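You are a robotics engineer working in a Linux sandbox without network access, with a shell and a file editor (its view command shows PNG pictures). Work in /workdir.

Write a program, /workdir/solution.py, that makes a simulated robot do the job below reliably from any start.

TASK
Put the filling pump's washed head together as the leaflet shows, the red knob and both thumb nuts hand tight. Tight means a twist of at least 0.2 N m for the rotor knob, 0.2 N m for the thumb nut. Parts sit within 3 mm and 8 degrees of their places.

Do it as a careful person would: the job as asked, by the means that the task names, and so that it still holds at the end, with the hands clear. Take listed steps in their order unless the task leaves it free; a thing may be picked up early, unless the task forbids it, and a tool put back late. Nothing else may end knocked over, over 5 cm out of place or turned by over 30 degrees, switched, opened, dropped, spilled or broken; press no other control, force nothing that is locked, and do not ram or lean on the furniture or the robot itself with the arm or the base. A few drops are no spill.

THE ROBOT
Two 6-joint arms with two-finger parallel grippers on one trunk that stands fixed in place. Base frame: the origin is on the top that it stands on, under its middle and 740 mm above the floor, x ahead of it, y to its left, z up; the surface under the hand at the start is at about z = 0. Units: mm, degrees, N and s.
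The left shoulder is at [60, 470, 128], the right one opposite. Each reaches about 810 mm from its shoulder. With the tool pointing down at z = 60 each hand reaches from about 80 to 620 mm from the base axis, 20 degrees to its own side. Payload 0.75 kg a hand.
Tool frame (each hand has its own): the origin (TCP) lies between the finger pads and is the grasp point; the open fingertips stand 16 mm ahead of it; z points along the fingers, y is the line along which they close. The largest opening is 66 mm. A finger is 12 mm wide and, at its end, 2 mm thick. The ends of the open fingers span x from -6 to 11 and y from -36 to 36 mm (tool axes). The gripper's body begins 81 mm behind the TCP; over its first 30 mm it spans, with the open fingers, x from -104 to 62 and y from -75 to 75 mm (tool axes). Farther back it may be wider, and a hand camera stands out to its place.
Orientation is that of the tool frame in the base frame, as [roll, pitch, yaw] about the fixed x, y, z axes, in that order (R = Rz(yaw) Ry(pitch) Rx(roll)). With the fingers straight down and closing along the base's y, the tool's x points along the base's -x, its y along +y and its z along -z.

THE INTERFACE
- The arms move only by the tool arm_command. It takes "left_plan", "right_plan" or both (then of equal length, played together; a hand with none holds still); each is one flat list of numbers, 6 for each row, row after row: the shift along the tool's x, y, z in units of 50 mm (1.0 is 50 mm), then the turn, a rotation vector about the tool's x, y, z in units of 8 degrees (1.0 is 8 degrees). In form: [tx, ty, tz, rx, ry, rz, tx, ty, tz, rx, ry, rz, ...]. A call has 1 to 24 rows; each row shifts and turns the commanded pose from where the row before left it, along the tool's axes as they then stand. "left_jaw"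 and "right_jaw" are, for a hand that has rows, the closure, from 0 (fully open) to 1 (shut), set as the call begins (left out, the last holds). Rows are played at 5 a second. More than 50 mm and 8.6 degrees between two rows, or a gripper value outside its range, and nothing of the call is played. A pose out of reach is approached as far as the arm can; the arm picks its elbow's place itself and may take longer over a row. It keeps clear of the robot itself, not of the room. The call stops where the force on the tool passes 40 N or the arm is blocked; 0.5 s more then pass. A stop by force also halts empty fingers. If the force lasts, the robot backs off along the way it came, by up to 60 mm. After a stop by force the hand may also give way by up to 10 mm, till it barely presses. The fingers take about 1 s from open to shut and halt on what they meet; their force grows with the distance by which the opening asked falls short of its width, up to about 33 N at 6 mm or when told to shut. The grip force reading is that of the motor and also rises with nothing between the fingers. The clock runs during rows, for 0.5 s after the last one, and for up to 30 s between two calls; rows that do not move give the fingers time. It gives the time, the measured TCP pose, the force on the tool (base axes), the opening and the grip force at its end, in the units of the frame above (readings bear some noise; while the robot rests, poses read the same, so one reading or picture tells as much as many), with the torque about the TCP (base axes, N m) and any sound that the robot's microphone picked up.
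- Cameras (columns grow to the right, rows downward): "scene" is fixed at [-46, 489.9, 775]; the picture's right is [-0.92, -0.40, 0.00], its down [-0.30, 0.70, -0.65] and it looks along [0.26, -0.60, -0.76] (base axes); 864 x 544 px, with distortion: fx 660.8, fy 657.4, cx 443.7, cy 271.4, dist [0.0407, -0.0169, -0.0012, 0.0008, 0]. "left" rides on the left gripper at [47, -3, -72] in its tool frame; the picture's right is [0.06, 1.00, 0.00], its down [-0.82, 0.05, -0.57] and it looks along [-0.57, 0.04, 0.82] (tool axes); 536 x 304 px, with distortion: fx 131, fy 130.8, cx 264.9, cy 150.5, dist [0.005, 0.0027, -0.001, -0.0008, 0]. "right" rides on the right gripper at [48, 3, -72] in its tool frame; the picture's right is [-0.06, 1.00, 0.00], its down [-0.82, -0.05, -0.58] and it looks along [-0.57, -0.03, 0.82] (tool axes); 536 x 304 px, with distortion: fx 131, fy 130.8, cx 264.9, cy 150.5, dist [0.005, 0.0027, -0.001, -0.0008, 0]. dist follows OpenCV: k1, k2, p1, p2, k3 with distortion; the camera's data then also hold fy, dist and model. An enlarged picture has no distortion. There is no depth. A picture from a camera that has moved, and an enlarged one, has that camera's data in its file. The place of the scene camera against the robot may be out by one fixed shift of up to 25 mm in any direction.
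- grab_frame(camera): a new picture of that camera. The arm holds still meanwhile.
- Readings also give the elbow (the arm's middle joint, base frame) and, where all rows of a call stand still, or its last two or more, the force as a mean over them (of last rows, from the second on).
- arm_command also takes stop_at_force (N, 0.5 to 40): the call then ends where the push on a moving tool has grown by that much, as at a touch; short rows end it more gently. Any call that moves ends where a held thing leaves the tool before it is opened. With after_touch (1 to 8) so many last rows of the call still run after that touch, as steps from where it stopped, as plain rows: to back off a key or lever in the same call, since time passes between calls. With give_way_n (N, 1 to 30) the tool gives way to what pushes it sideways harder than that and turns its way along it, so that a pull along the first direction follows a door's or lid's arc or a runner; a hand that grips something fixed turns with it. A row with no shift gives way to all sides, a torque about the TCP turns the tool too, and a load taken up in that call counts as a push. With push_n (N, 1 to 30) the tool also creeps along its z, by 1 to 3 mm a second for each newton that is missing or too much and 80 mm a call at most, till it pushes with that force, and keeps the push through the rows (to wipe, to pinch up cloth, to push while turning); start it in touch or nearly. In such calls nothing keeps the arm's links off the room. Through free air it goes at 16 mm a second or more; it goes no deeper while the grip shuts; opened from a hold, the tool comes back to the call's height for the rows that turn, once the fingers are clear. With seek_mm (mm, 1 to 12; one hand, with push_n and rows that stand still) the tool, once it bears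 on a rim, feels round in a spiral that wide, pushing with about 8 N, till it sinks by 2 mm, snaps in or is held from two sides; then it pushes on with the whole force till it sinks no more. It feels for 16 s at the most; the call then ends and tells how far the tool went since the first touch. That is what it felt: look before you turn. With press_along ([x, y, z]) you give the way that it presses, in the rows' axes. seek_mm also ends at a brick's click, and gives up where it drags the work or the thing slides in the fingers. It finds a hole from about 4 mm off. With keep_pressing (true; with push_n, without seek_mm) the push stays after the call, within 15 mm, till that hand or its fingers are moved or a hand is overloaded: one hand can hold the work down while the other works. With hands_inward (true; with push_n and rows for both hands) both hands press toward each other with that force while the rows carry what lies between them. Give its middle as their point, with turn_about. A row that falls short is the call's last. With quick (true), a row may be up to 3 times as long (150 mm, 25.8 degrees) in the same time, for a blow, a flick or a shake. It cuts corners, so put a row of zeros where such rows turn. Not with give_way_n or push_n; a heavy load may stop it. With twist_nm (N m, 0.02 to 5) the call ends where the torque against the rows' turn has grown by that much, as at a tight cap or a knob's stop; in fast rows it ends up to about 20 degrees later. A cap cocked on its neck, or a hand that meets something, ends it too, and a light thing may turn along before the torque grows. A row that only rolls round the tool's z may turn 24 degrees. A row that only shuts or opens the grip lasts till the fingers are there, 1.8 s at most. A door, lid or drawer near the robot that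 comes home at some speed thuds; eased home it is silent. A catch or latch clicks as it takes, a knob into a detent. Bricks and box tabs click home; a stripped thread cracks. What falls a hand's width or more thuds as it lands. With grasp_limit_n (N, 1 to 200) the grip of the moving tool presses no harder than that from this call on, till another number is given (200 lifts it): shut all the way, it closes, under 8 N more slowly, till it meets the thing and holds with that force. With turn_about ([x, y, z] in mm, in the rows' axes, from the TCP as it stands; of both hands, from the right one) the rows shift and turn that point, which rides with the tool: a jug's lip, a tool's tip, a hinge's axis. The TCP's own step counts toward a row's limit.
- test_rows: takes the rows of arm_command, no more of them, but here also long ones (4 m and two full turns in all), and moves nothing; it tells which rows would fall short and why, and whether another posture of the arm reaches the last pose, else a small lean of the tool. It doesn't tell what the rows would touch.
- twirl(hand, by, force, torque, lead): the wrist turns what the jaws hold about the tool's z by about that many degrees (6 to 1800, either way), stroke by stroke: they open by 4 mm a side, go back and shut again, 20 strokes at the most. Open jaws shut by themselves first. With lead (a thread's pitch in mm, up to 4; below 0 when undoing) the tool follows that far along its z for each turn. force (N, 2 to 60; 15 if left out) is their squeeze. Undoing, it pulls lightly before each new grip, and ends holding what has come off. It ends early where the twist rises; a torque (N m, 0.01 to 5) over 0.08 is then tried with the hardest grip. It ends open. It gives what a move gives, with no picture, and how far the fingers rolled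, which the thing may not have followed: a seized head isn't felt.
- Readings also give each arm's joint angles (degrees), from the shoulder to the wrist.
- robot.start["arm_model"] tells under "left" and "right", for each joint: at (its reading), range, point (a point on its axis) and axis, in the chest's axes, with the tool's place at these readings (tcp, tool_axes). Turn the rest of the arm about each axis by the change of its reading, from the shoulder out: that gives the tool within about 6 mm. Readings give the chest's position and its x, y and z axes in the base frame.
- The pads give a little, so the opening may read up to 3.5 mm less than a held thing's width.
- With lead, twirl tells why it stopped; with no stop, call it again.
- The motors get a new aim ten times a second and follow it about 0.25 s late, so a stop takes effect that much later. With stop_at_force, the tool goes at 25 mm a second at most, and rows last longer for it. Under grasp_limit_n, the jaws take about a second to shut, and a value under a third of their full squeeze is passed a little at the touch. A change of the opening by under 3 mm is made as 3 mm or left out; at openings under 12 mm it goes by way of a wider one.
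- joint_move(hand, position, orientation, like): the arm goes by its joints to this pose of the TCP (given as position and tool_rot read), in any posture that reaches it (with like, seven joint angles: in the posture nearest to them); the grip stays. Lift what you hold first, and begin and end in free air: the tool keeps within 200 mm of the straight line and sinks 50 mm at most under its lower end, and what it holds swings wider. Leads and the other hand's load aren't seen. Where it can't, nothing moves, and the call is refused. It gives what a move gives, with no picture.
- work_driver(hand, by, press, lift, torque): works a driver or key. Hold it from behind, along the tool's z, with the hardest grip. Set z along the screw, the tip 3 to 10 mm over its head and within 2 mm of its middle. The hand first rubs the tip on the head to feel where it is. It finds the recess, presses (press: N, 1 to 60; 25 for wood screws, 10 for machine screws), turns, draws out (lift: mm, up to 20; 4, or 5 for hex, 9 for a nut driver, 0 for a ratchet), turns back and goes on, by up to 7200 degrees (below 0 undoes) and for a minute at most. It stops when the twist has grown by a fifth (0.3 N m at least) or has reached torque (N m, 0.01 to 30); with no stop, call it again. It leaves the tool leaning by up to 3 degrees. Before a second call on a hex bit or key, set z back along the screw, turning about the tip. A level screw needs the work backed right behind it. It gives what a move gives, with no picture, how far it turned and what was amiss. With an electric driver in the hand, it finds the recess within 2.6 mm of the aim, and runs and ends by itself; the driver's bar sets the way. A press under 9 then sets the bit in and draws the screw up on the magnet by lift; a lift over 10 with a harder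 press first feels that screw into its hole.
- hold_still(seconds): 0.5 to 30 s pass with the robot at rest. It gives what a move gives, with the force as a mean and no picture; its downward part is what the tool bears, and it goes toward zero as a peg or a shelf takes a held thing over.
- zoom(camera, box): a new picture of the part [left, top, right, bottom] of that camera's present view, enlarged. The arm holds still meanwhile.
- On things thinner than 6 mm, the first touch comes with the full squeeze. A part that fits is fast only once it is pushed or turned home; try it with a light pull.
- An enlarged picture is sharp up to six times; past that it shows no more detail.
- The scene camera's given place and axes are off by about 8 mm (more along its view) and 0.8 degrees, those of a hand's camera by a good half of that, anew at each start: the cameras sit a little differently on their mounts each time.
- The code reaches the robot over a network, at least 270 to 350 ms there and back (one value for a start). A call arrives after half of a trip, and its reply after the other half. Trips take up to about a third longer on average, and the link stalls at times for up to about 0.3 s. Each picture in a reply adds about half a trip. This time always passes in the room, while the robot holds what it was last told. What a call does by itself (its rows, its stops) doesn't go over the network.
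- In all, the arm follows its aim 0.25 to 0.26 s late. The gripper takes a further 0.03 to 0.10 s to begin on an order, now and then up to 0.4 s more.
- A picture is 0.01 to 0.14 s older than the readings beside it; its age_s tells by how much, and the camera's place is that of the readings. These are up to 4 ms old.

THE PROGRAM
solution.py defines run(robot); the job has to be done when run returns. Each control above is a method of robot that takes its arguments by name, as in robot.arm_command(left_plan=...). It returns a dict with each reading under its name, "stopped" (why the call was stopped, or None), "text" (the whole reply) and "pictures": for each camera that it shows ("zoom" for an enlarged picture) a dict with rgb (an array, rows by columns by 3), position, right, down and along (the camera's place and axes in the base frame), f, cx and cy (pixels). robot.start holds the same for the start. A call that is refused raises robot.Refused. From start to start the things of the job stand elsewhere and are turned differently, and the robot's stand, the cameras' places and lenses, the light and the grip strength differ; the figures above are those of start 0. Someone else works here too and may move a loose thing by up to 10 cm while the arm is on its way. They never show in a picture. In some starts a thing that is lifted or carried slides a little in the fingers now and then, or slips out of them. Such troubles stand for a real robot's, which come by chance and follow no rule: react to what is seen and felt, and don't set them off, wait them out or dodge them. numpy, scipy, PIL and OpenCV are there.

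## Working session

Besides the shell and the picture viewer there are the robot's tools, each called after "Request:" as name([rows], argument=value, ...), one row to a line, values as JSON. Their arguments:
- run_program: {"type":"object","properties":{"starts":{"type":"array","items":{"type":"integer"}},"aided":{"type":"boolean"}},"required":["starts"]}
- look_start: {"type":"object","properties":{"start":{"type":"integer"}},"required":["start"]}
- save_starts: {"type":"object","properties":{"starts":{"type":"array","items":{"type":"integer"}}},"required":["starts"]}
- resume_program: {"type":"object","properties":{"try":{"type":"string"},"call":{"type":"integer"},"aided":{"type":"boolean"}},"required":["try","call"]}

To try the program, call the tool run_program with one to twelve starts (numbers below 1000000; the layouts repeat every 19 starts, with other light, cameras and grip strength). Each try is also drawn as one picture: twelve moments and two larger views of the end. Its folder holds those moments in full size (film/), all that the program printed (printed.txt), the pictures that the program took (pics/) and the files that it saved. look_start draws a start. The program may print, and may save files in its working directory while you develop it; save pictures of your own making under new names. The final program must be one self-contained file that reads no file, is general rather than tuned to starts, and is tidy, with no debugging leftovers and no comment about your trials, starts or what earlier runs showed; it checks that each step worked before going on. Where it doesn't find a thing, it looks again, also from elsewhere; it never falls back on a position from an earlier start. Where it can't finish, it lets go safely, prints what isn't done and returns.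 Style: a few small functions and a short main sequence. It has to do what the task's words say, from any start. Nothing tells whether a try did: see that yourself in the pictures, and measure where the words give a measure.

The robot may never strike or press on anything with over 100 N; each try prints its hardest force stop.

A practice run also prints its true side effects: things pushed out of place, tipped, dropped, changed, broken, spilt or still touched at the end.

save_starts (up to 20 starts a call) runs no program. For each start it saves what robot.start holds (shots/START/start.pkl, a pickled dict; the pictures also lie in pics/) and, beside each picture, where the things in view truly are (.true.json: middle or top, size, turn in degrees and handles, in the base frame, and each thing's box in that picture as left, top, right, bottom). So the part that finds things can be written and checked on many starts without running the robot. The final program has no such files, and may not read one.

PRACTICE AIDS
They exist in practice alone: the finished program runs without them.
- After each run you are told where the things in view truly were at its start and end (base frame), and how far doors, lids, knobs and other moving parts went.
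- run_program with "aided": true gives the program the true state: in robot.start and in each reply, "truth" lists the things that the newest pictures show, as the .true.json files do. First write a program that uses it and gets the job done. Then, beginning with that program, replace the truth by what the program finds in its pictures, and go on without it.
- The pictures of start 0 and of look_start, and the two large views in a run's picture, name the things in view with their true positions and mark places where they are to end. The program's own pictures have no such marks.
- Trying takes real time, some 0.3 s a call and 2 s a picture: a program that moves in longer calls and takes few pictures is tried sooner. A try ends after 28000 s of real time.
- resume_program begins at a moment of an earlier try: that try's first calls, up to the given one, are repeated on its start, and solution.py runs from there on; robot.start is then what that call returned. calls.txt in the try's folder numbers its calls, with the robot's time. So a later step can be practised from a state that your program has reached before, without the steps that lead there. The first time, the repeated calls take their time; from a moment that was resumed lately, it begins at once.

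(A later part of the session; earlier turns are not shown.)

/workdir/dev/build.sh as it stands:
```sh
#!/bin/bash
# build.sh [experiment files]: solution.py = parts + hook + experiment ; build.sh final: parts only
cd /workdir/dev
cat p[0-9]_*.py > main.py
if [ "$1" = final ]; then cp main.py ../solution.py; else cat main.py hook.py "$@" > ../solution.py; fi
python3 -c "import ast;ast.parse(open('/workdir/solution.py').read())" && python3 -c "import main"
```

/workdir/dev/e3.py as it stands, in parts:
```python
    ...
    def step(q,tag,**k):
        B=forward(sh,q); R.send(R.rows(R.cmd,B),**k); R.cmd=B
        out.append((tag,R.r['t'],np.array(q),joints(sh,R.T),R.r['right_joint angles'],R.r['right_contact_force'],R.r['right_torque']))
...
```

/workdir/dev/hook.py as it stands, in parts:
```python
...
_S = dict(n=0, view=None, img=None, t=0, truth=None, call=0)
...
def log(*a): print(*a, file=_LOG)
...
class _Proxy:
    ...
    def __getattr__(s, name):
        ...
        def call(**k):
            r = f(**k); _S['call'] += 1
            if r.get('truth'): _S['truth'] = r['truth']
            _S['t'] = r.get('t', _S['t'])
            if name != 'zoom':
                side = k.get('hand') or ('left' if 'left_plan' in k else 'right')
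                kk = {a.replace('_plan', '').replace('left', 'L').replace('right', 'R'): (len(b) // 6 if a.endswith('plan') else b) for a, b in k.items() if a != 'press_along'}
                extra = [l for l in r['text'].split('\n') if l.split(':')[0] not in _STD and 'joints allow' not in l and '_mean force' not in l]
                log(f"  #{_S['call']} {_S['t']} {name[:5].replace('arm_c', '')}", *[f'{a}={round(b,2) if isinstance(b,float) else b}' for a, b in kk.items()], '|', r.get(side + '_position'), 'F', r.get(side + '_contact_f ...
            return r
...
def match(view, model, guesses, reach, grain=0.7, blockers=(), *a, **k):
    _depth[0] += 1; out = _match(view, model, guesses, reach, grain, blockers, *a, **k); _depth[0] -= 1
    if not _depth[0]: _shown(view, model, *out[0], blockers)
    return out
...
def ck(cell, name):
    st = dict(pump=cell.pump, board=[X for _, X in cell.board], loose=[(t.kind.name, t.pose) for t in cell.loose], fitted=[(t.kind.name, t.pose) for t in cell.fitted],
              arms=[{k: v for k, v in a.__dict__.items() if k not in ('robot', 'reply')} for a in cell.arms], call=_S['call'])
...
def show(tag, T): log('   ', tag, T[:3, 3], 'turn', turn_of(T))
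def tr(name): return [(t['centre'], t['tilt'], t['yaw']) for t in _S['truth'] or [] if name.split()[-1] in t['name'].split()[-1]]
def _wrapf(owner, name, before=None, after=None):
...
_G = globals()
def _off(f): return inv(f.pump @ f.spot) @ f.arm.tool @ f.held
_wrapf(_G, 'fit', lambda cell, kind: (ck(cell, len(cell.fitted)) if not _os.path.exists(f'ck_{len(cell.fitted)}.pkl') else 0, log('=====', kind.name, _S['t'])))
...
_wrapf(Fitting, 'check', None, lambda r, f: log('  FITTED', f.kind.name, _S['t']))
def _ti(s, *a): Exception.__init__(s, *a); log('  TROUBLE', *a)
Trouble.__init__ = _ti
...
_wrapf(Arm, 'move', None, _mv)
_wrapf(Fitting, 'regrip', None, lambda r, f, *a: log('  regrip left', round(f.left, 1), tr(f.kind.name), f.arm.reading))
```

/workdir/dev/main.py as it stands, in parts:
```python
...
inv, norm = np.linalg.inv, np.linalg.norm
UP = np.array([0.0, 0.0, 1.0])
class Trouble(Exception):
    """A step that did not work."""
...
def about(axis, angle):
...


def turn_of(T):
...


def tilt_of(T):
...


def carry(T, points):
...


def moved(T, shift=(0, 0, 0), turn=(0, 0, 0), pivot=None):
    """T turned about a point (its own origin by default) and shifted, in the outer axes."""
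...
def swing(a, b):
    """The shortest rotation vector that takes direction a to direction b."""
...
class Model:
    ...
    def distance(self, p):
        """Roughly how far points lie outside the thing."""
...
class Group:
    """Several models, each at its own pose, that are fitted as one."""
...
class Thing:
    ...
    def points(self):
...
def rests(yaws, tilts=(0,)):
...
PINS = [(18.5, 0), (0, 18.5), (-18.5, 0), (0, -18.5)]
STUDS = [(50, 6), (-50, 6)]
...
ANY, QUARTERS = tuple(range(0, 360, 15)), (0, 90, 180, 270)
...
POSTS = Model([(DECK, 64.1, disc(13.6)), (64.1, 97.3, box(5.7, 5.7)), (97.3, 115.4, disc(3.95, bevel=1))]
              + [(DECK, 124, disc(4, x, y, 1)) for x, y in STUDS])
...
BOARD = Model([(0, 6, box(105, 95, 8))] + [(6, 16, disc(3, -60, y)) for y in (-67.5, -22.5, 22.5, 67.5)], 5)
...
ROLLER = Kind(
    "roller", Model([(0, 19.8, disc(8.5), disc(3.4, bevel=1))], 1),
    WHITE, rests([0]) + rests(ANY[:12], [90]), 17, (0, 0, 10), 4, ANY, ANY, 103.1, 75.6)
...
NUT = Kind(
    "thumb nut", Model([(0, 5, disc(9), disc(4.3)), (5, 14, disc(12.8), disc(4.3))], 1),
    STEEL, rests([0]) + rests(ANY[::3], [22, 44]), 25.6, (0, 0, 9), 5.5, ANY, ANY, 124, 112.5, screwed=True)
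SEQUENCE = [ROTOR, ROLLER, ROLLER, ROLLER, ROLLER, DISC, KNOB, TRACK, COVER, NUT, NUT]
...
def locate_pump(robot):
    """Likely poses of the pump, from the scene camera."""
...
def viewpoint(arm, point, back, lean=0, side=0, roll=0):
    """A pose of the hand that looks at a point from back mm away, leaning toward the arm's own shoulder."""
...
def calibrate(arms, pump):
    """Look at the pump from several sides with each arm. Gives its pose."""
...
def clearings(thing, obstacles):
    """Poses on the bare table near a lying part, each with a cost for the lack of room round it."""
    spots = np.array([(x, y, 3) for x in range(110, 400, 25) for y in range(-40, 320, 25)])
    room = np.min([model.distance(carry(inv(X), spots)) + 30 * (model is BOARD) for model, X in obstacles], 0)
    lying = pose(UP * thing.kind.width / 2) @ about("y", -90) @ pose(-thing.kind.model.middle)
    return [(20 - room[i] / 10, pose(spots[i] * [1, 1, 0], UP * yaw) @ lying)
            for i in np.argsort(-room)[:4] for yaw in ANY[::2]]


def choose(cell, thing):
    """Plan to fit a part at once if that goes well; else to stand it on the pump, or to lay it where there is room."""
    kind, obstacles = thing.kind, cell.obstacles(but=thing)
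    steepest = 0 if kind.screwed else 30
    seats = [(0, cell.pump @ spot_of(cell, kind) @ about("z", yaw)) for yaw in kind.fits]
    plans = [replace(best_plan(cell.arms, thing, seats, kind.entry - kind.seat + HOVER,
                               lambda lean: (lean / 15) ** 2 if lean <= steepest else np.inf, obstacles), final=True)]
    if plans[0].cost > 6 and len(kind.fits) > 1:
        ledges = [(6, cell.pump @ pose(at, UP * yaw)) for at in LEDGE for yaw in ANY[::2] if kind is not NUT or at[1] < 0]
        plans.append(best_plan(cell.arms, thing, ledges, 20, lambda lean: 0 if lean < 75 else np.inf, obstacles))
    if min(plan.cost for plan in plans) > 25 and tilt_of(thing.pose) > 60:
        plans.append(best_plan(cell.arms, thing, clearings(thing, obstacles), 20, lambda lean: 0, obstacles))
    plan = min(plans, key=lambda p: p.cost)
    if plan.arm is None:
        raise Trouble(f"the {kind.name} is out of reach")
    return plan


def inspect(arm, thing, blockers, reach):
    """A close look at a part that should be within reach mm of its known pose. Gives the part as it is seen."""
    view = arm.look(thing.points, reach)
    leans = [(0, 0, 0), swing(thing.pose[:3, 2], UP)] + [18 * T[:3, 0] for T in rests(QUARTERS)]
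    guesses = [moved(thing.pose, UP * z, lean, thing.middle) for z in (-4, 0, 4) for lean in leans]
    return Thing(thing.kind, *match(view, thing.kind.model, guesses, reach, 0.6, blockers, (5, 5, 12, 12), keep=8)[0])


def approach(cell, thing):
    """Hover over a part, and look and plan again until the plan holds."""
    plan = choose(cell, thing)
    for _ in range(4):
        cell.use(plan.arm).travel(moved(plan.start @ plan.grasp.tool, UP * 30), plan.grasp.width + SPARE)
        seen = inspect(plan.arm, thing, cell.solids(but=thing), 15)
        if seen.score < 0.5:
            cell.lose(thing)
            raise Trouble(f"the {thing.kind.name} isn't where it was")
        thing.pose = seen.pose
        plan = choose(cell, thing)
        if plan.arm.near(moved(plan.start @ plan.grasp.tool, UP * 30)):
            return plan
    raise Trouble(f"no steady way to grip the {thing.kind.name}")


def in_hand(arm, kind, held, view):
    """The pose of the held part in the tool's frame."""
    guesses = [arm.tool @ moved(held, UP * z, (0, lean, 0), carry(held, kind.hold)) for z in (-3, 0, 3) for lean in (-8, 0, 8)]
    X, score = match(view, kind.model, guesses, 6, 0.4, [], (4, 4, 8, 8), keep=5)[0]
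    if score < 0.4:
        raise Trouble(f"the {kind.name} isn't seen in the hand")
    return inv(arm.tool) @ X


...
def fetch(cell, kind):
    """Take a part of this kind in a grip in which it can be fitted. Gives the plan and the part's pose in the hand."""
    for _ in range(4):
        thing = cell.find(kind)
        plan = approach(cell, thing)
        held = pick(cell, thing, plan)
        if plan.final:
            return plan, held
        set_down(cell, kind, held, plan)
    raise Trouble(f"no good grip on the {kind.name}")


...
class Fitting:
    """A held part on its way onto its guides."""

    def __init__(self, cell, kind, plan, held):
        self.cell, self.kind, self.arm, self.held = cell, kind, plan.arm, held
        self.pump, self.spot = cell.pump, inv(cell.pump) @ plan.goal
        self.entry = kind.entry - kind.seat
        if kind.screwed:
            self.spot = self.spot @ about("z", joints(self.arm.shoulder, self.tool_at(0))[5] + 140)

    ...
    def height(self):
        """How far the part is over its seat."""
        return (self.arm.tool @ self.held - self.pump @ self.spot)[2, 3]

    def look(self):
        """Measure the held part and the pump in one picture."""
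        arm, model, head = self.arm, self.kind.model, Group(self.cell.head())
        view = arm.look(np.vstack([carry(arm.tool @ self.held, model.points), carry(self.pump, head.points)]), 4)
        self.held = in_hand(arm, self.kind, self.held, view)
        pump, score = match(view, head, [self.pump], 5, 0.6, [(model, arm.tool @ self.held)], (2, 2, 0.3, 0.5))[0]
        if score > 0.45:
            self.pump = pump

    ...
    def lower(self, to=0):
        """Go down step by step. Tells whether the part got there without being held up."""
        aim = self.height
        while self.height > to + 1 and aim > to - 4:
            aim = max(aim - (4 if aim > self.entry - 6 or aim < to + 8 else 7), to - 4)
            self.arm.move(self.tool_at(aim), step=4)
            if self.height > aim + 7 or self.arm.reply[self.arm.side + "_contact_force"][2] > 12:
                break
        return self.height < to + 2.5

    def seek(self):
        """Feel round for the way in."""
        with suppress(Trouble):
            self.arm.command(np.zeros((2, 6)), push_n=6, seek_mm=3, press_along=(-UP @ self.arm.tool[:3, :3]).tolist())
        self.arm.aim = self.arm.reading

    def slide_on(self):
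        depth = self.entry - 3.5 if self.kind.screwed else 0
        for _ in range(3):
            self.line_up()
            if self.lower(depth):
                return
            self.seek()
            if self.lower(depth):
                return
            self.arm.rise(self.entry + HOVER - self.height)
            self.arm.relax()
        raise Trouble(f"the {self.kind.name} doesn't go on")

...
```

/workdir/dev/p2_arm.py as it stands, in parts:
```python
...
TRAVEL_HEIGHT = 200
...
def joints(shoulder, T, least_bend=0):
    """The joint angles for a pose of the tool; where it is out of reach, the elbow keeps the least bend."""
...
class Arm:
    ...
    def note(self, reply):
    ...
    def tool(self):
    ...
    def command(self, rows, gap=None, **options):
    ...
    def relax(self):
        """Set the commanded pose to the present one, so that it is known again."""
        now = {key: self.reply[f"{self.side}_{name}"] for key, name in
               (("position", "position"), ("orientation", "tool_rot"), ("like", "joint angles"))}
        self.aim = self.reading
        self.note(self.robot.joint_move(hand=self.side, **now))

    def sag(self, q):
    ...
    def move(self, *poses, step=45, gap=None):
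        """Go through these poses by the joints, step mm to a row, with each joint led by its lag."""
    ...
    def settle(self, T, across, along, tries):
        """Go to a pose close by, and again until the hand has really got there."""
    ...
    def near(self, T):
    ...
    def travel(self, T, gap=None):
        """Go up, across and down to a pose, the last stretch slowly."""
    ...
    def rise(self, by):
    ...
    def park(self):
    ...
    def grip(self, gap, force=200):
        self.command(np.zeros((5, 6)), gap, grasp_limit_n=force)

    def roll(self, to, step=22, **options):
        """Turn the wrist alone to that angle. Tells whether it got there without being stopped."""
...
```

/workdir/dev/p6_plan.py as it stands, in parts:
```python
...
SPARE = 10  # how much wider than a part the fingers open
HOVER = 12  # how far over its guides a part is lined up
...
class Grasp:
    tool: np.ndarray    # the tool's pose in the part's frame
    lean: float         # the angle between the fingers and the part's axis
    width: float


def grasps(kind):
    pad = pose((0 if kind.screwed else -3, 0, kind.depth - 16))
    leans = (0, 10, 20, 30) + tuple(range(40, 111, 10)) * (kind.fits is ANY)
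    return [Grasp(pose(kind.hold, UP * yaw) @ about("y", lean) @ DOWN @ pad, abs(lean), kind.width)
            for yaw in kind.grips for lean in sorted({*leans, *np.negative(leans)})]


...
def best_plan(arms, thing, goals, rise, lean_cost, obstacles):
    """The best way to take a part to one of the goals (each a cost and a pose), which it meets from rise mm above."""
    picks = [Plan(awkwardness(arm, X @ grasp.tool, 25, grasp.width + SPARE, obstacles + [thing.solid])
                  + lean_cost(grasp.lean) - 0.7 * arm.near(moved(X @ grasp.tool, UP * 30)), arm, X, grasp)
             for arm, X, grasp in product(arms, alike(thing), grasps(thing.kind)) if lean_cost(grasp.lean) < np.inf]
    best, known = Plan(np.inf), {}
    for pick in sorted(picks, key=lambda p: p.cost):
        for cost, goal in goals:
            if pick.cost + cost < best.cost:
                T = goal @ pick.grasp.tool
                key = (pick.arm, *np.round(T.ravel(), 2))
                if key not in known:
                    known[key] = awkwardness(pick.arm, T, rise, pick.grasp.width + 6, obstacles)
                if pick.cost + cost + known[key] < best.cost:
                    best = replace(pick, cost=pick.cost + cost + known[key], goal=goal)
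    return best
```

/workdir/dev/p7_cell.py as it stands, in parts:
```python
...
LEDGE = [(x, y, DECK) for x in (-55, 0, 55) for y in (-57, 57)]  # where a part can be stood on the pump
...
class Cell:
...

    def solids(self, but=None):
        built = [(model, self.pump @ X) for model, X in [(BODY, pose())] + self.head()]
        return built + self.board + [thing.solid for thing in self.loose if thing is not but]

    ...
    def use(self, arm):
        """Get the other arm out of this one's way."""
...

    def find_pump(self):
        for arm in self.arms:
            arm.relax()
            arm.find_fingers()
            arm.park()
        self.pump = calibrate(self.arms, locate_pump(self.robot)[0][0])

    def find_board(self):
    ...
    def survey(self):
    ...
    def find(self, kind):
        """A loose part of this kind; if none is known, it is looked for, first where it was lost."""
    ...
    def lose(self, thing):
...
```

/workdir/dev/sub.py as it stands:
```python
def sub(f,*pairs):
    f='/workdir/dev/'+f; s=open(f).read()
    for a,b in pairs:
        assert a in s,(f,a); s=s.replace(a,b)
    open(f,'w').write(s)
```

```bash
cd /workdir/dev; cat > p8_work.py <<'E'
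# ---------------------------------------------------------------- taking a part

def clearings(thing, obstacles):
    """Poses on the bare table near a lying part, each with a cost for the lack of room round it."""
    spots = np.array([(x, y, 3) for x in range(110, 400, 25) for y in range(-40, 320, 25)])
    room = np.min([model.distance(carry(inv(X), spots)) + 30 * (model is BOARD) for model, X in obstacles], 0)
    lying = pose(UP * thing.kind.width / 2) @ about("y", -90) @ pose(-thing.kind.model.middle)
    return [(20 - room[i] / 10, pose(spots[i] * [1, 1, 0], UP * yaw) @ lying)
            for i in np.argsort(-room)[:4] for yaw in ANY[::2]]


def choose(cell, thing):
    """Plan to fit a part at once if that goes well; else to stand it on the pump, or to lay it where there is room."""
    kind, obstacles = thing.kind, cell.obstacles(but=thing)
    seats = [(0, cell.pump @ cell.spot(kind) @ about("z", yaw)) for yaw in kind.fits]
    plans = [replace(best_plan(cell.arms, thing, seats, kind.entry - kind.seat + HOVER,
                               lambda lean: (lean / 15) ** 2 if lean <= 30 else np.inf, obstacles), final=True)]
    if plans[0].cost > 6 and len(kind.fits) > 1:
        ledges = [(6, cell.pump @ pose(at, UP * yaw)) for at in LEDGE for yaw in ANY[::2] if kind is not NUT or at[1] < 0]
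        plans.append(best_plan(cell.arms, thing, ledges, 20, lambda lean: 0 if lean < 75 else np.inf, obstacles))
    if min(plan.cost for plan in plans) > 25 and tilt_of(thing.pose) > 60:
        plans.append(best_plan(cell.arms, thing, clearings(thing, obstacles), 20, lambda lean: 0, obstacles))
    plan = min(plans, key=lambda p: p.cost)
    if plan.arm is None:
        raise Trouble(f"the {kind.name} is out of reach")
    return plan


def inspect(arm, thing, blockers, reach):
    """A close look at a part that should be within reach mm of its known pose. Gives the part as it is seen."""
    view = arm.look(thing.points, reach)
    leans = [(0, 0, 0), swing(thing.pose[:3, 2], UP)] + [18 * T[:3, 0] for T in rests(QUARTERS)]
    guesses = [moved(thing.pose, UP * z, lean, thing.middle) for z in (-4, 0, 4) for lean in leans]
    return Thing(thing.kind, *match(view, thing.kind.model, guesses, reach, 0.6, blockers, (5, 5, 12, 12), keep=8)[0])


def approach(cell, thing):
    """Hover over a part, and look and plan again until the plan holds."""
    plan = choose(cell, thing)
    for _ in range(4):
        cell.use(plan.arm).travel(moved(plan.start @ plan.grasp.tool, UP * 30), thing.kind.width + SPARE)
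        seen = inspect(plan.arm, thing, cell.solids(but=thing), 15)
        if seen.score < 0.5:
            cell.lose(thing)
            raise Trouble(f"the {thing.kind.name} isn't where it was")
        thing.pose = seen.pose
        plan = choose(cell, thing)
        if plan.arm.near(moved(plan.start @ plan.grasp.tool, UP * 30)):
            return plan
    raise Trouble(f"no steady way to grip the {thing.kind.name}")


class Load:
    """A part in a hand, from its pick-up until it is let go."""

    def __init__(self, cell, thing, plan):
        self.cell, self.thing, self.kind, self.plan, self.arm = cell, thing, thing.kind, plan, plan.arm
        self.held = inv(plan.grasp.tool)

    @property
    def pose(self):
        return self.arm.tool @ self.held

    def caught(self):
        return abs(self.arm.gap + 1 - self.kind.width) < 3.5

    def pick(self):
        arm, T = self.arm, self.plan.start @ self.plan.grasp.tool
        arm.move(moved(T, UP * 25), moved(T, UP * 14), step=6, gap=self.kind.width + SPARE)
        arm.move(moved(T, UP * 6), step=4)
        arm.settle(T, 1.5, 2, 3)
        self.held = inv(arm.tool) @ self.plan.start
        self.held[1, 3] -= carry(self.held, self.kind.hold)[1]
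        arm.grip(0)
        if not self.caught():
            raise Trouble(f"the {self.kind.name} wasn't caught")
        self.cell.lose(self.thing)
        arm.rise(35)
        self.look()

    def look(self, also=np.empty((0, 3))):
        """Measure how the part lies in the fingers, in a picture that also takes in those points."""
        kind = self.kind
        view = self.arm.look(np.vstack([carry(self.pose, kind.model.points), also]), 6)
        for slides, leans in [((-3, 0, 3), (-8, 0, 8)), (range(-9, 10, 3), range(-40, 41, 10))]:
            guesses = [self.arm.tool @ moved(self.held, UP * z, (0, lean, 0), carry(self.held, kind.hold))
                       for z in slides for lean in leans]
            X, score = match(view, kind.model, guesses, max(slides) + 3, 0.4, [], (4, 4, 8, 8), keep=5)[0]
            if score > 0.45 and self.caught():
                self.held = inv(self.arm.tool) @ X
                return view
        raise Trouble(f"the {kind.name} isn't seen in the hand")

    def set_down(self, goal):
        self.arm.travel(moved(goal, UP * 20) @ inv(self.held))
        with suppress(Trouble):
            self.look()
        for height in (10, 4, 0, -2):
            if (self.pose - goal)[2, 3] > 0:
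                self.arm.move(moved(goal, UP * height) @ inv(self.held), step=4)
        self.cell.loose.insert(0, Thing(self.kind, goal))
        self.let_go(35)

    def let_go(self, lift):
        self.arm.grip(max(self.arm.gap, self.kind.width) + 7)
        self.arm.rise(lift)
        self.arm.relax()

    def give_up(self):
        """Put the part back if it is still held; else remember where the hand lost it."""
        self.arm.relax()
        if self.thing in self.cell.loose:
            self.let_go(35)
        elif self.arm.gap > 5 and self.arm.reply[self.arm.side + "_grip_force"] > 5:
            self.set_down(self.plan.start)
        else:
            self.cell.lost_at = self.arm.tool[:3, 3]


# ---------------------------------------------------------------- putting a part on its guides

class Fitting:
    """A held part on its way onto its guides."""

    def __init__(self, load):
        self.load, self.kind, self.arm, self.cell = load, load.kind, load.arm, load.cell
        self.pump, self.spot = load.cell.pump, inv(load.cell.pump) @ load.plan.goal
        self.entry = self.kind.entry - self.kind.seat

    def tool_at(self, height):
        return moved(self.pump @ self.spot, UP * height) @ inv(self.load.held)

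    @property
    def height(self):
        """How far the part is over its seat."""
        return (self.load.pose - self.pump @ self.spot)[2, 3]

    def look(self):
        """Measure the held part and the pump in one picture."""
        head = Group(self.cell.head())
        view = self.load.look(carry(self.pump, POSTS.points))
        pump, score = match(view, head, [self.pump], 5, 0.6, [(self.kind.model, self.load.pose)], (2, 2, 0.3, 0.5))[0]
        if score > 0.45:
            self.pump = pump
        if norm(turn_of(self.load.plan.grasp.tool @ self.load.held)) > 25 and self.kind.fits is not ANY:
            raise Trouble(f"the {self.kind.name} has slipped in the fingers")

    def line_up(self):
        self.arm.travel(self.tool_at(self.entry + HOVER))
        self.look()
        self.arm.move(self.tool_at(self.entry + 6), step=4)
        self.look()
        self.arm.settle(self.tool_at(self.entry + 3), 0.7, 2.5, 5)

    def lower(self, to):
        """Go down step by step. Tells whether the part got there without being held up."""
        aim = self.height
        while self.height > to + 1 and aim > to - 4:
            aim = max(aim - (4 if aim > self.entry - 6 or aim < to + 8 else 7), to - 4)
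            self.arm.move(self.tool_at(aim), step=4)
            if self.height > aim + 7 or self.arm.reply[self.arm.side + "_contact_force"][2] > 12:
                break
        return self.height < to + 2.5

    def seek(self):
        """Feel round for the way in."""
        with suppress(Trouble):
            self.arm.command(np.zeros((2, 6)), push_n=6, seek_mm=3, press_along=(-UP @ self.arm.tool[:3, :3]).tolist())
        self.arm.relax()

    def slide_on(self):
        """Slide the part home or, if it is screwed, onto the tip of its thread. Gives it as it should then sit."""
        depth = self.entry - 3.5 if self.kind.screwed else 0
        for _ in range(3):
            self.line_up()
            if self.lower(depth) or self.seek() or self.lower(depth):
                self.load.let_go(self.entry - depth + 20)
                return Thing(self.kind, moved(self.pump @ self.spot, UP * depth))
            self.arm.rise(self.entry + HOVER - self.height)
        raise Trouble(f"the {self.kind.name} doesn't go on")


def check(cell, arm, thing):
    """Look, if need be from two sides, whether a part sits where it should."""
    for _ in range(2):
        seen = inspect(arm, thing, cell.solids(), 8)
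        miss = inv(thing.pose) @ seen.pose
        if seen.score > 0.45 and norm(miss[:3, 3]) < 3 and tilt_of(miss) < 7:
            return
        arm.travel(viewpoint(arm, thing.middle, 80, 15, roll=40))
    cell.loose[:0], cell.lost_at = [seen] * bool(seen.score > 0.45), thing.middle
    raise Trouble(f"the {thing.kind.name} doesn't sit in its place")


def put_on(cell, kind):
    """Fetch a part, changing the grip on it as often as needed, and put it on the pump. Gives it as it sits there."""
    for _ in range(5):
        thing = cell.find(kind)
        load = Load(cell, thing, approach(cell, thing))
        try:
            load.pick()
            if load.plan.final:
                thing = Fitting(load).slide_on()
                break
            load.set_down(load.plan.goal)
        except Trouble:
            load.give_up()
            raise
    else:
        raise Trouble(f"no good grip on the {kind.name}")
    check(cell, load.arm, thing)
    return thing


# ---------------------------------------------------------------- screwing

STROKE = 160        # the wrist turns from minus to plus this angle
LIGHT, FIRM = 10, 200
ENOUGH, AMPLE = 0.3, 0.38  # N m as read; both leave room for the wrist's own friction


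def over(arm, thing):
    """The tool's pose at the start of a stroke: upright, unless the arm has to lean it a little to reach."""
    for lean in range(7):
        T = viewpoint(arm, carry(thing.pose, thing.kind.hold), 16 - thing.kind.depth, lean)
        if joints(arm.shoulder, T)[2] > 23:
            break
    return T @ about("z", -STROKE - joints(arm.shoulder, T)[5])


def regrip(arm, thing):
    """Open, turn the wrist back and centre the fingers on a part that sits on its thread."""
    arm.grip(thing.kind.width + SPARE)
    arm.move(moved(arm.tool, UP))
    arm.roll(-STROKE)
    seen = inspect(arm, thing, [], 6)
    if seen.score > 0.4:
        thing.pose = pose(seen.pose[:3, 3])
    arm.settle(over(arm, thing), 1.3, 2, 4)


def squeeze(arm, thing, force):
    arm.grip(0, force)
    if abs(arm.gap + 1 - thing.kind.width) > 3.5:
        raise Trouble(f"the {thing.kind.name} isn't on its thread")


def tighten(arm):
    """Turn on until the twist is ample or the stroke ends. Gives the greatest twist."""
    twists = [0]
    if not arm.roll(STROKE - 40, 7, twist_nm=0.2):
        while max(twists) < AMPLE and len(twists) < 12 and arm.aim[5] < STROKE:
            arm.roll(arm.aim[5] + 5)
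            twists.append(arm.reply[arm.side + "_torque"][2])
    return max(twists)


def screw_home(cell, thing):
    """Run a part down with a light grip, then tighten it until a fresh, firm grip finds it tight and seated."""
    arm = cell.use(min(cell.arms, key=lambda a: max(norm((thing.middle - a.shoulder)[:2]), 520) - (a.tool[2, 3] < 185)))
    arm.travel(moved(over(arm, thing), UP * 25), thing.kind.width + SPARE)
    near_seat, tight = False, 0
    for _ in range(20):
        regrip(arm, thing)
        left = thing.pose[2, 3] - thing.kind.seat
        near_seat = left < (3.5 if near_seat else 2)
        squeeze(arm, thing, FIRM if near_seat else LIGHT)
        if near_seat:
            tight = tight + 1 if tighten(arm) > ENOUGH else 0
        else:
            near_seat = not arm.roll(STROKE, twist_nm=0.1)
        if tight == 2:
            break
    arm.grip(thing.kind.width + SPARE)
    arm.rise(35)
    if tight < 2:
        raise Trouble(f"the {thing.kind.name} isn't tight")


# ---------------------------------------------------------------- the job

def fit(cell, kind):
    """Put the next part in its place, trying again when something goes wrong."""
    thing = None
    for _ in range(6):
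        try:
            thing = thing or put_on(cell, kind)
            if kind.screwed:
                screw_home(cell, thing)
            cell.fitted.append(Thing(kind, inv(cell.pump) @ thing.pose))
            return
        except Trouble as trouble:
            print(f"trying again: {trouble}")
            cell.clear_hands()
    raise Trouble(f"the {kind.name} couldn't be fitted")


def run(robot):
    cell = Cell(robot)
    try:
        cell.find_pump()
        cell.find_board()
        cell.survey()
        for kind in SEQUENCE:
            fit(cell, kind)
    except (Trouble, robot.Refused) as trouble:
        print(f"{trouble}; not done:", ", ".join(kind.name for kind in SEQUENCE[len(cell.fitted):]))
    with suppress(Trouble, robot.Refused):
        cell.clear_hands()
        for arm in cell.arms:
            arm.park()
E
python3 - <<'E'
from sub import sub
sub('p7_cell.py',('''    def solids(self, but=None):''','''    def spot(self, kind):
        """Where on the pump the next part of this kind goes."""
        count = sum(thing.kind is kind for thing in self.fitted)
        return pose((*{ROLLER: PINS, NUT: STUDS}.get(kind, [(0, 0)])[count], kind.seat))

    def solids(self, but=None):'''),
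('''        self.pump = calibrate(self.arms, locate_pump(self.robot)[0][0])
''','''        for guess, _ in locate_pump(self.robot)[:3]:
            with suppress(Trouble):
                self.pump = calibrate(self.arms, guess)
                return
        raise Trouble("the pump wasn't found")
'''),
('''    def find_pump(self):''','''    def clear_hands(self):
        """Open and lift any hand that is down among the things."""
        for arm in self.arms:
            arm.relax()
            if arm.tool[2, 3] < TRAVEL_HEIGHT - 40:
                with suppress(Trouble):
                    arm.grip(min(arm.gap + 8, 66))
                    arm.rise(40)

    def find_pump(self):'''))
sub('p2_arm.py',('''        self.note(self.robot.joint_move(hand=self.side, **now))
''','''        with suppress(self.robot.Refused):
            self.note(self.robot.joint_move(hand=self.side, **now))
'''),("self.command(np.zeros((5, 6)), gap, grasp_limit_n=force)","self.command(np.zeros((2, 6)), gap, grasp_limit_n=force)"))
sub('p6_plan.py',("    lean: float         # the angle between the fingers and the part's axis\n    width: float\n","    lean: float         # the angle between the fingers and the part's axis\n"),
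(", abs(lean), kind.width)",", abs(lean))"),("25, grasp.width + SPARE","25, thing.kind.width + SPARE"),("pick.grasp.width + 6","thing.kind.width + 6"))
s=open('hook.py').read()
a=s.index("def _off(f)"); b=s.index("def _ti(")
s=s[:a]+'''def _off(f): return inv(f.pump @ f.spot) @ f.load.pose
_wrapf(_G, 'fit', lambda cell, kind: (ck(cell, len(cell.fitted)), log('=====', kind.name, _S['t'])), lambda r, c, k: log('  FITTED', k.name, _S['t']))
_wrapf(_G, 'choose', None, lambda p, cell, th: log('  plan', p.arm.side, p.grasp.lean, round(p.cost, 1), 'final' if p.final else p.goal[:3, 3]))
_wrapf(Load, 'pick', lambda l: log('  pick', l.thing.middle, round(tilt_of(l.thing.pose)), 'truth', min(tr(l.kind.name), key=lambda t: norm(t[0] - l.thing.middle), default=None)))
_wrapf(Load, 'look', None, lambda r, l, *a: log('    held', carry(l.plan.grasp.tool @ l.held, l.kind.hold) - l.kind.hold, turn_of(l.plan.grasp.tool @ l.held), l.arm.gap))
_wrapf(Load, 'give_up', lambda l: log('  GIVE UP', l.arm.gap))
_wrapf(Cell, 'survey', None, lambda r, c: [log('  found', t.kind.name, t.middle, round(t.score, 2), round(tilt_of(t.pose))) for t in c.loose])
_wrapf(Fitting, 'look', None, lambda r, f: log('    pump', (inv(f.cell.pump) @ f.pump)[:3, 3], turn_of(inv(f.cell.pump) @ f.pump)))
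_wrapf(Fitting, 'line_up', None, lambda r, f: show('lined', _off(f)))
_wrapf(Fitting, 'lower', None, lambda r, f, *a: show(f'lowered {r}', _off(f)))
_wrapf(Fitting, 'seek', None, lambda r, f, *a: show('SOUGHT', _off(f)))
_wrapf(_G, 'regrip', None, lambda r, arm, th: log('  regrip', arm.side, 'left', round(th.pose[2, 3] - th.kind.seat, 1), 'off', (arm.tool - over(arm, th))[:3, 3], min(tr(th.kind.name), key=lambda t: norm(t[0] - th.middle), default=None), 'elbow', round(arm.reading[2])))
_wrapf(_G, 'tighten', None, lambda r, arm: log('  TWIST', r, 'at', round(arm.reading[5])))
'''+s[b:]
s=s[:s.index("_wrapf(Fitting, 'regrip'")]
s=s.replace("def _ti(s, *a): Exception.__init__(s, *a); log('  TROUBLE', *a)","def _ti(s, *a): Exception.__init__(s, *a); 'torque grew' in a[0] or 'sank' in a[0] or log('  TROUBLE', *a)")
open('hook.py','w').write(s)
E
./build.sh; cat > /workdir/dev/sum.sh <<'E'
#!/bin/bash
# sum.sh RUN : one-glance summary of each start of a run
for d in /workdir/runs/$1_start*; do echo "--- $(basename $d)"; grep -E 'TROUBLE|FITTED|SOUGHT|TWIST|GIVE|Error|^real' $d/log.txt | sed -E 's/ +/ /g; s/FITTED (thumb )?//; s/SOUGHT.*/SOUGHT/' | cut -c1-110 | tr '\n' ';'; echo; done
E
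chmod +x sum.sh
```

```text
(no output)
```

Request:
run_program(starts=[0,2,3,8,13,18], aided=true)

```text
start 0: the program ran to its end; ended at 1021 s after 567 calls; force stops 0; side effects: none; picture: runs/020_start0/film.png
truly, at the start (base frame, mm): filling pump middle [224.0, -56.0, 62.0], turned -94.0 degrees; pump rotor middle [340.0, 197.0, 24.0], turned 84.0 degrees; pump roller middle [100.0, 205.0, 8.0], turned 92.0 degrees; pump roller middle [211.0, 192.0, 16.0], turned -113.0 degrees; pump roller middle [102.0, 125.0, 8.0], turned 98.0 degrees; pump roller middle [135.0, 90.0, 16.0], turned -170.0 degrees; rotor disc middle [332.0, 88.0, 10.0], turned 81.0 degrees; tube track middle [305.0, -282.0, 29.0], turned 176.0 degrees; pump cover middle [118.0, -265.0, 18.0], turned 144.0 degrees; rotor knob middle [211.0, 123.0, 16.0], turned -180.0 degrees; thumb nut middle [208.0, 269.0, 8.0], turned 119.0 degrees; thumb nut middle [265.0, 132.0, 13.0], turned 81.0 degrees; rotor parts board middle [225.0, 165.0, 8.0], turned -90.0 degrees; filling pump leaflet middle [521.0, -120.0, 133.0], turned -92.0 degrees; teal t-shirt middle [493.0, 378.0, 44.0], its own corners (two of the hem, then the upper outer ends) [[587.0, 386.0, 4.0], [482.0, 359.0, 2.0], [573.0, 507.0, 12.0], [562.0, 318.0, 1.0]], the middle of its top edge [383.0, 410.0, 5.0], 12% lying open; track parts board middle [235.0, -265.0, 3.0], turned -90.0 degrees
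truly, at the end (base frame, mm): filling pump middle [219.0, -48.0, 62.0], turned -98.0 degrees; pump rotor middle [218.0, -48.0, 84.0], turned -8.0 degrees; pump roller middle [221.0, -29.0, 86.0], turned 60.0 degrees; pump roller middle [216.0, -66.0, 86.0], turned 162.0 degrees; pump roller middle [236.0, -50.0, 86.0], turned -133.0 degrees; pump roller middle [200.0, -45.0, 86.0], turned 80.0 degrees; rotor disc middle [218.0, -47.0, 101.0], turned -98.0 degrees; tube track middle [305.0, -282.0, 29.0], turned 176.0 degrees; pump cover middle [118.0, -265.0, 18.0], turned 144.0 degrees; rotor knob middle [225.0, -65.0, 116.0], turned -24.0 degrees; thumb nut middle [208.0, 268.0, 8.0], turned 113.0 degrees; thumb nut middle [265.0, 132.0, 13.0], turned 81.0 degrees; teal t-shirt middle [493.0, 378.0, 44.0], its own corners (two of the hem, then the upper outer ends) [[587.0, 386.0, 4.0], [482.0, 359.0, 2.0], [573.0, 507.0, 12.0], [562.0, 318.0, 1.0]], the middle of its top edge [383.0, 410.0, 5.0], 12% lying open; track parts board middle [235.0, -265.0, 3.0], turned -90.0 degrees; green t-shirt middle [482.0, -494.0, 46.0], its own corners (two of the hem, then the upper outer ends) [[383.0, -451.0, 2.0], [415.0, -469.0, 1.0], [385.0, -533.0, 30.0], [385.0, -519.0, 4.0]], the middle of its top edge [540.0, -515.0, 79.0], 12% lying open; rotor parts board middle [225.0, 165.0, 8.0], turned -90.0 degrees
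trying again: the roller isn't seen in the hand
trying again: the knob doesn't go on
trying again: the knob doesn't go on
trying again: the knob doesn't sit in its place
trying again: the knob doesn't sit in its place
trying again: the knob doesn't sit in its place
trying again: the knob doesn't sit in its place
the knob couldn't be fitted; not done: knob, track, cover, thumb nut, thumb nut

start 2: the program ran to its end; ended at 1176 s after 667 calls; force stops 0; side effects: none; picture: runs/020_start2/film.png
truly, at the start (base frame, mm): filling pump middle [221.0, -60.0, 62.0], turned -86.0 degrees; pump rotor middle [323.0, 237.0, 26.0], turned -58.0 degrees; pump roller middle [141.0, 207.0, 16.0], turned 170.0 degrees; pump roller middle [126.0, 98.0, 16.0], turned 170.0 degrees; pump roller middle [108.0, 268.0, 8.0], turned 52.0 degrees; pump roller middle [179.0, 259.0, 16.0], turned -124.0 degrees; rotor disc middle [237.0, 110.0, 11.0], turned -96.0 degrees; tube track middle [304.0, -265.0, 29.0], turned -90.0 degrees; pump cover middle [141.0, -323.0, 19.0], turned 138.0 degrees; rotor knob middle [231.0, 290.0, 12.0], turned -175.0 degrees; thumb nut middle [186.0, 186.0, 13.0], turned -70.0 degrees; thumb nut middle [170.0, 118.0, 13.0], turned 141.0 degrees; teal t-shirt middle [493.0, 377.0, 44.0], its own corners (two of the hem, then the upper outer ends) [[587.0, 386.0, 4.0], [483.0, 358.0, 2.0], [574.0, 506.0, 12.0], [562.0, 318.0, 1.0]], the middle of its top edge [383.0, 410.0, 5.0], 12% lying open; green t-shirt middle [481.0, -494.0, 46.0], its own corners (two of the hem, then the upper outer ends) [[383.0, -451.0, 2.0], [415.0, -470.0, 1.0], [385.0, -534.0, 30.0], [385.0, -519.0, 4.0]], the middle of its top edge [540.0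, -515.0, 79.0], 12% lying open; rotor parts board middle [225.0, 165.0, 8.0], turned -90.0 degrees; track parts board middle [235.0, -265.0, 3.0], turned -90.0 degrees
truly, at the end (base frame, mm): filling pump middle [221.0, -60.0, 62.0], turned -86.0 degrees; pump rotor middle [222.0, -60.0, 84.0], turned -177.0 degrees; rotor disc middle [222.0, -59.0, 101.0], turned -177.0 degrees; tube track middle [250.0, -57.0, 85.0], turned -87.0 degrees; pump cover middle [226.0, -60.0, 120.0], turned -87.0 degrees; rotor knob middle [221.0, -60.0, 116.0], turned -157.0 degrees; thumb nut middle [231.0, -109.0, 120.0], turned 123.0 degrees; thumb nut middle [224.0, -9.0, 120.0], turned -144.0 degrees; teal t-shirt middle [493.0, 377.0, 44.0], its own corners (two of the hem, then the upper outer ends) [[587.0, 386.0, 4.0], [483.0, 358.0, 2.0], [574.0, 506.0, 12.0], [562.0, 318.0, 1.0]], the middle of its top edge [383.0, 410.0, 5.0], 12% lying open; track parts board middle [235.0, -265.0, 3.0], turned -90.0 degrees; green t-shirt middle [481.0, -494.0, 46.0], its own corners (two of the hem, then the upper outer ends) [[383.0, -451.0, 2.0], [415.0, -470.0, 1.0], [385.0, -534.0, 30.0], [385.0, -519.0, 4.0]], the middle of its top edge [540.0, -515.0, 79.0], 12% lying open; rotor parts board middle [225.0, 166.0, 8.0], turned -90.0 degrees; filling pump leaflet middle [498.0, 14.0, 133.0], turned -91.0 degrees
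trying again: the track wasn't caught
trying again: the track isn't where it was

start 3: the program ran to its end; ended at 1327 s after 778 calls; force stops 1, the hardest at 40 N; side effects: none; picture: runs/020_start3/film.png
truly, at the start (base frame, mm): filling pump middle [230.0, -52.0, 62.0], turned -94.0 degrees; pump rotor middle [273.0, 255.0, 26.0], turned 83.0 degrees; pump roller middle [135.0, 247.0, 16.0], turned -14.0 degrees; pump roller middle [199.0, 226.0, 16.0], turned 123.0 degrees; pump roller middle [165.0, 142.0, 16.0], turned -90.0 degrees; pump roller middle [127.0, 138.0, 16.0], turned -169.0 degrees; rotor disc middle [335.0, 153.0, 10.0], turned -113.0 degrees; tube track middle [298.0, -361.0, 29.0], turned -60.0 degrees; pump cover middle [162.0, -218.0, 19.0], turned -4.0 degrees; rotor knob middle [159.0, 79.0, 16.0], turned 140.0 degrees; thumb nut middle [217.0, 165.0, 13.0], turned -90.0 degrees; thumb nut middle [214.0, 93.0, 13.0], turned 85.0 degrees; filling pump leaflet middle [496.0, 24.0, 133.0], turned -92.0 degrees; rotor parts board middle [225.0, 165.0, 8.0], turned -90.0 degrees; teal t-shirt middle [493.0, 377.0, 44.0], its own corners (two of the hem, then the upper outer ends) [[587.0, 386.0, 4.0], [483.0, 358.0, 2.0], [574.0, 506.0, 12.0], [562.0, 318.0, 1.0]], the middle of its top edge [383.0, 410.0, 5.0], 12% lying open; track parts board middle [235.0, -265.0, 3.0], turned -90.0 degrees
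truly, at the end (base frame, mm): filling pump middle [229.0, -55.0, 62.0], turned -92.0 degrees; pump rotor middle [229.0, -54.0, 84.0], turned -93.0 degrees; pump roller middle [211.0, -53.0, 86.0], turned 90.0 degrees; pump roller middle [248.0, -55.0, 86.0], turned 153.0 degrees; rotor disc middle [229.0, -54.0, 101.0], turned 87.0 degrees; tube track middle [258.0, -55.0, 85.0], turned -92.0 degrees; pump cover middle [234.0, -54.0, 120.0], turned -92.0 degrees; rotor knob middle [229.0, -55.0, 116.0], turned 59.0 degrees; thumb nut middle [233.0, -105.0, 120.0], turned -130.0 degrees; thumb nut middle [237.0, -5.0, 120.0], turned -163.0 degrees; track parts board middle [235.0, -265.0, 3.0], turned -90.0 degrees; teal t-shirt middle [493.0, 377.0, 44.0], its own corners (two of the hem, then the upper outer ends) [[587.0, 386.0, 4.0], [483.0, 358.0, 2.0], [574.0, 506.0, 12.0], [562.0, 318.0, 1.0]], the middle of its top edge [383.0, 410.0, 5.0], 12% lying open; green t-shirt middle [481.0, -494.0, 46.0], its own corners (two of the hem, then the upper outer ends) [[383.0, -451.0, 2.0], [415.0, -470.0, 1.0], [385.0, -534.0, 30.0], [385.0, -519.0, 4.0]], the middle of its top edge [540.0, -515.0, 79.0], 12% lying open; rotor parts board middle [224.0, 163.0, 8.0], turned -89.0 degrees; filling pump leaflet middle [496.0, 24.0, 133.0], turned -92.0 degrees
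trying again: stopped in row 1 (right hand): the force on the tool passed its limit at 40 N (the readings are from after the stop); the commanded pose is now the measured one
trying again: the track doesn't sit in its place
trying again: the thumb nut doesn't sit in its place

start 8: the program ran to its end; ended at 637 s after 396 calls; force stops 0; side effects: none; picture: runs/020_start8/film.png
truly, at the start (base frame, mm): filling pump middle [340.0, 4.0, 62.0], turned -6.0 degrees; pump rotor middle [404.0, 291.0, 26.0], turned -10.0 degrees; pump roller middle [261.0, 126.0, 16.0], turned 33.0 degrees; pump roller middle [257.0, 291.0, 16.0], turned 141.0 degrees; pump roller middle [368.0, 230.0, 16.0], turned -106.0 degrees; pump roller middle [221.0, 149.0, 16.0], turned -164.0 degrees; rotor disc middle [380.0, 170.0, 11.0], turned -110.0 degrees; tube track middle [404.0, -215.0, 29.0], turned -90.0 degrees; pump cover middle [253.0, -258.0, 19.0], turned 176.0 degrees; rotor knob middle [254.0, 227.0, 16.0], turned 77.0 degrees; thumb nut middle [316.0, 228.0, 13.0], turned 95.0 degrees; thumb nut middle [303.0, 151.0, 13.0], turned -149.0 degrees; teal t-shirt middle [593.0, 427.0, 44.0], its own corners (two of the hem, then the upper outer ends) [[687.0, 436.0, 4.0], [583.0, 408.0, 2.0], [674.0, 556.0, 12.0], [662.0, 368.0, 1.0]], the middle of its top edge [483.0, 460.0, 5.0], 12% lying open; rotor parts board middle [325.0, 215.0, 8.0], turned -90.0 degrees; green t-shirt middle [581.0, -444.0, 46.0], its own corners (two of the hem, then the upper outer ends) [[483.0, -401.0, 2.0], [515.0, -420.0, 1.0], [485.0, -484.0, 30.0], [485.0, -469.0, 4.0]], the middle of its top edge [640.0, -465.0, 79.0], 12% lying open; track parts board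 middle [335.0, -215.0, 3.0], turned -90.0 degrees
truly, at the end (base frame, mm): filling pump middle [338.0, 8.0, 62.0], turned -6.0 degrees; pump rotor middle [338.0, 7.0, 84.0], turned 84.0 degrees; pump roller middle [340.0, 25.0, 86.0], turned 17.0 degrees; pump roller middle [356.0, 5.0, 86.0], turned -179.0 degrees; pump roller middle [320.0, 9.0, 86.0], turned 83.0 degrees; rotor disc middle [338.0, 7.0, 101.0], turned -6.0 degrees; tube track middle [404.0, -215.0, 29.0], turned -90.0 degrees; pump cover middle [253.0, -258.0, 19.0], turned 176.0 degrees; rotor knob middle [338.0, 8.0, 123.0], turned -2.0 degrees; thumb nut middle [316.0, 229.0, 13.0], turned 94.0 degrees; thumb nut middle [303.0, 152.0, 13.0], turned -149.0 degrees; track parts board middle [335.0, -215.0, 3.0], turned -90.0 degrees; rotor parts board middle [325.0, 215.0, 8.0], turned -90.0 degrees; green t-shirt middle [581.0, -444.0, 46.0], its own corners (two of the hem, then the upper outer ends) [[483.0, -401.0, 2.0], [515.0, -420.0, 1.0], [485.0, -484.0, 30.0], [485.0, -469.0, 4.0]], the middle of its top edge [640.0, -465.0, 79.0], 12% lying open; teal t-shirt middle [593.0, 427.0, 44.0], its own corners (two of the hem, then the upper outer ends) [[687.0, 436.0, 4.0], [583.0, 408.0, 2.0], [674.0, 556.0, 12.0], [662.0, 368.0, 1.0]], the middle of its top edge [483.0, 460.0, 5.0], 12% lying open
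trying again: the knob doesn't sit in its place
trying again: the knob doesn't sit in its place
trying again: the knob doesn't sit in its place
trying again: the knob doesn't sit in its place
trying again: the knob doesn't sit in its place
trying again: stopped in row 2 (left hand): the held thing left the tool; the commanded pose is now the measured one
the knob couldn't be fitted; not done: knob, track, cover, thumb nut, thumb nut

start 13: the program ran to its end; ended at 1082 s after 622 calls; force stops 0; side effects: none; picture: runs/020_start13/film.png
truly, at the start (base frame, mm): filling pump middle [198.0, -44.0, 62.0], turned 87.0 degrees; pump rotor middle [292.0, 240.0, 24.0], turned 23.0 degrees; pump roller middle [129.0, 176.0, 16.0], turned 120.0 degrees; pump roller middle [138.0, 279.0, 8.0], turned 175.0 degrees; pump roller middle [73.0, 203.0, 16.0], turned -73.0 degrees; pump roller middle [240.0, 81.0, 16.0], turned 86.0 degrees; rotor disc middle [264.0, 148.0, 11.0], turned -129.0 degrees; tube track middle [244.0, -212.0, 29.0], turned -14.0 degrees; pump cover middle [82.0, -292.0, 19.0], turned -32.0 degrees; rotor knob middle [81.0, 104.0, 16.0], turned 156.0 degrees; thumb nut middle [167.0, 165.0, 13.0], turned -90.0 degrees; thumb nut middle [79.0, 160.0, 13.0], turned -169.0 degrees; teal t-shirt middle [443.0, 377.0, 44.0], its own corners (two of the hem, then the upper outer ends) [[537.0, 386.0, 4.0], [433.0, 358.0, 2.0], [524.0, 506.0, 12.0], [512.0, 318.0, 1.0]], the middle of its top edge [333.0, 410.0, 5.0], 12% lying open; green t-shirt middle [431.0, -494.0, 46.0], its own corners (two of the hem, then the upper outer ends) [[333.0, -451.0, 2.0], [365.0, -470.0, 1.0], [335.0, -534.0, 30.0], [335.0, -519.0,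 4.0]], the middle of its top edge [490.0, -515.0, 79.0], 12% lying open; track parts board middle [181.0, -266.0, 3.0], turned -87.0 degrees; rotor parts board middle [175.0, 165.0, 8.0], turned -90.0 degrees
truly, at the end (base frame, mm): filling pump middle [198.0, -45.0, 62.0], turned 87.0 degrees; pump rotor middle [198.0, -44.0, 84.0], turned -94.0 degrees; rotor disc middle [198.0, -44.0, 101.0], turned -4.0 degrees; tube track middle [169.0, -42.0, 85.0], turned 87.0 degrees; pump cover middle [193.0, -45.0, 120.0], turned 87.0 degrees; rotor knob middle [198.0, -45.0, 116.0], turned -61.0 degrees; thumb nut middle [195.0, 6.0, 120.0], turned 90.0 degrees; thumb nut middle [189.0, -94.0, 120.0], turned 177.0 degrees; teal t-shirt middle [443.0, 377.0, 44.0], its own corners (two of the hem, then the upper outer ends) [[537.0, 386.0, 4.0], [433.0, 358.0, 2.0], [524.0, 506.0, 12.0], [512.0, 318.0, 1.0]], the middle of its top edge [333.0, 410.0, 5.0], 12% lying open; green t-shirt middle [431.0, -494.0, 46.0], its own corners (two of the hem, then the upper outer ends) [[333.0, -451.0, 2.0], [365.0, -470.0, 1.0], [335.0, -534.0, 30.0], [335.0, -519.0, 4.0]], the middle of its top edge [490.0, -515.0, 79.0], 12% lying open; track parts board middle [181.0, -266.0, 3.0], turned -87.0 degrees; rotor parts board middle [175.0, 165.0, 8.0], turned -90.0 degrees; filling pump leaflet middle [462.0, -69.0, 133.0], turned -92.0 degrees

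start 18: the program ran to its end; ended at 846 s after 574 calls; force stops 0; side effects: none; picture: runs/020_start18/film.png
truly, at the start (base frame, mm): filling pump middle [183.0, 2.0, 62.0], turned -173.0 degrees; pump rotor middle [280.0, 260.0, 26.0], turned -78.0 degrees; pump roller middle [165.0, 282.0, 16.0], turned -90.0 degrees; pump roller middle [142.0, 139.0, 16.0], turned -97.0 degrees; pump roller middle [174.0, 204.0, 16.0], turned 166.0 degrees; pump roller middle [126.0, 221.0, 16.0], turned -44.0 degrees; rotor disc middle [296.0, 170.0, 11.0], turned 79.0 degrees; tube track middle [304.0, -204.0, 29.0], turned -90.0 degrees; pump cover middle [163.0, -288.0, 19.0], turned 146.0 degrees; rotor knob middle [125.0, 332.0, 12.0], turned -161.0 degrees; thumb nut middle [217.0, 215.0, 13.0], turned -90.0 degrees; thumb nut middle [184.0, 151.0, 13.0], turned -122.0 degrees; teal t-shirt middle [493.0, 427.0, 44.0], its own corners (two of the hem, then the upper outer ends) [[587.0, 436.0, 4.0], [483.0, 408.0, 2.0], [574.0, 556.0, 12.0], [562.0, 368.0, 1.0]], the middle of its top edge [383.0, 460.0, 5.0], 12% lying open; green t-shirt middle [481.0, -444.0, 46.0], its own corners (two of the hem, then the upper outer ends) [[383.0, -401.0, 2.0], [415.0, -420.0, 1.0], [385.0, -484.0, 30.0], [385.0, -469.0, 4.0]], the middle of its top edge [540.0, -465.0, 79.0], 12% lying open; rotor parts board middle [225.0, 215.0, 8.0], turned -90.0 degrees; filling pump leaflet middle [501.0, 48.0, 133.0], turned -86.0 degrees
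truly, at the end (base frame, mm): filling pump middle [183.0, 2.0, 62.0], turned -173.0 degrees; pump rotor middle [183.0, 2.0, 84.0], turned -173.0 degrees; pump roller middle [165.0, -1.0, 86.0], turned -20.0 degrees; rotor disc middle [183.0, 1.0, 101.0], turned 7.0 degrees; tube track middle [304.0, -204.0, 29.0], turned -90.0 degrees; pump cover middle [163.0, -288.0, 19.0], turned 146.0 degrees; rotor knob middle [321.0, 11.0, 12.0], turned 120.0 degrees; thumb nut middle [217.0, 215.0, 13.0], turned -90.0 degrees; thumb nut middle [184.0, 151.0, 13.0], turned -122.0 degrees; green t-shirt middle [481.0, -444.0, 46.0], its own corners (two of the hem, then the upper outer ends) [[383.0, -401.0, 2.0], [415.0, -420.0, 1.0], [385.0, -484.0, 30.0], [385.0, -469.0, 4.0]], the middle of its top edge [540.0, -465.0, 79.0], 12% lying open; teal t-shirt middle [493.0, 427.0, 44.0], its own corners (two of the hem, then the upper outer ends) [[587.0, 436.0, 4.0], [483.0, 408.0, 2.0], [574.0, 556.0, 12.0], [562.0, 368.0, 1.0]], the middle of its top edge [383.0, 460.0, 5.0], 12% lying open; track parts board middle [235.0, -204.0, 3.0], turned -90.0 degrees; rotor parts board middle [225.0, 215.0, 8.0], turned -90.0 degrees; filling pump leaflet middle [501.0, 48.0, 133.0], turned -86.0 degrees
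trying again: the roller isn't where it was
trying again: the knob isn't where it was
trying again: no good grip on the knob
trying again: the knob isn't where it was
trying again: no good grip on the knob
trying again: the knob isn't where it was
trying again: no good grip on the knob
the knob couldn't be fitted; not done: knob, track, cover, thumb nut, thumb nut
```

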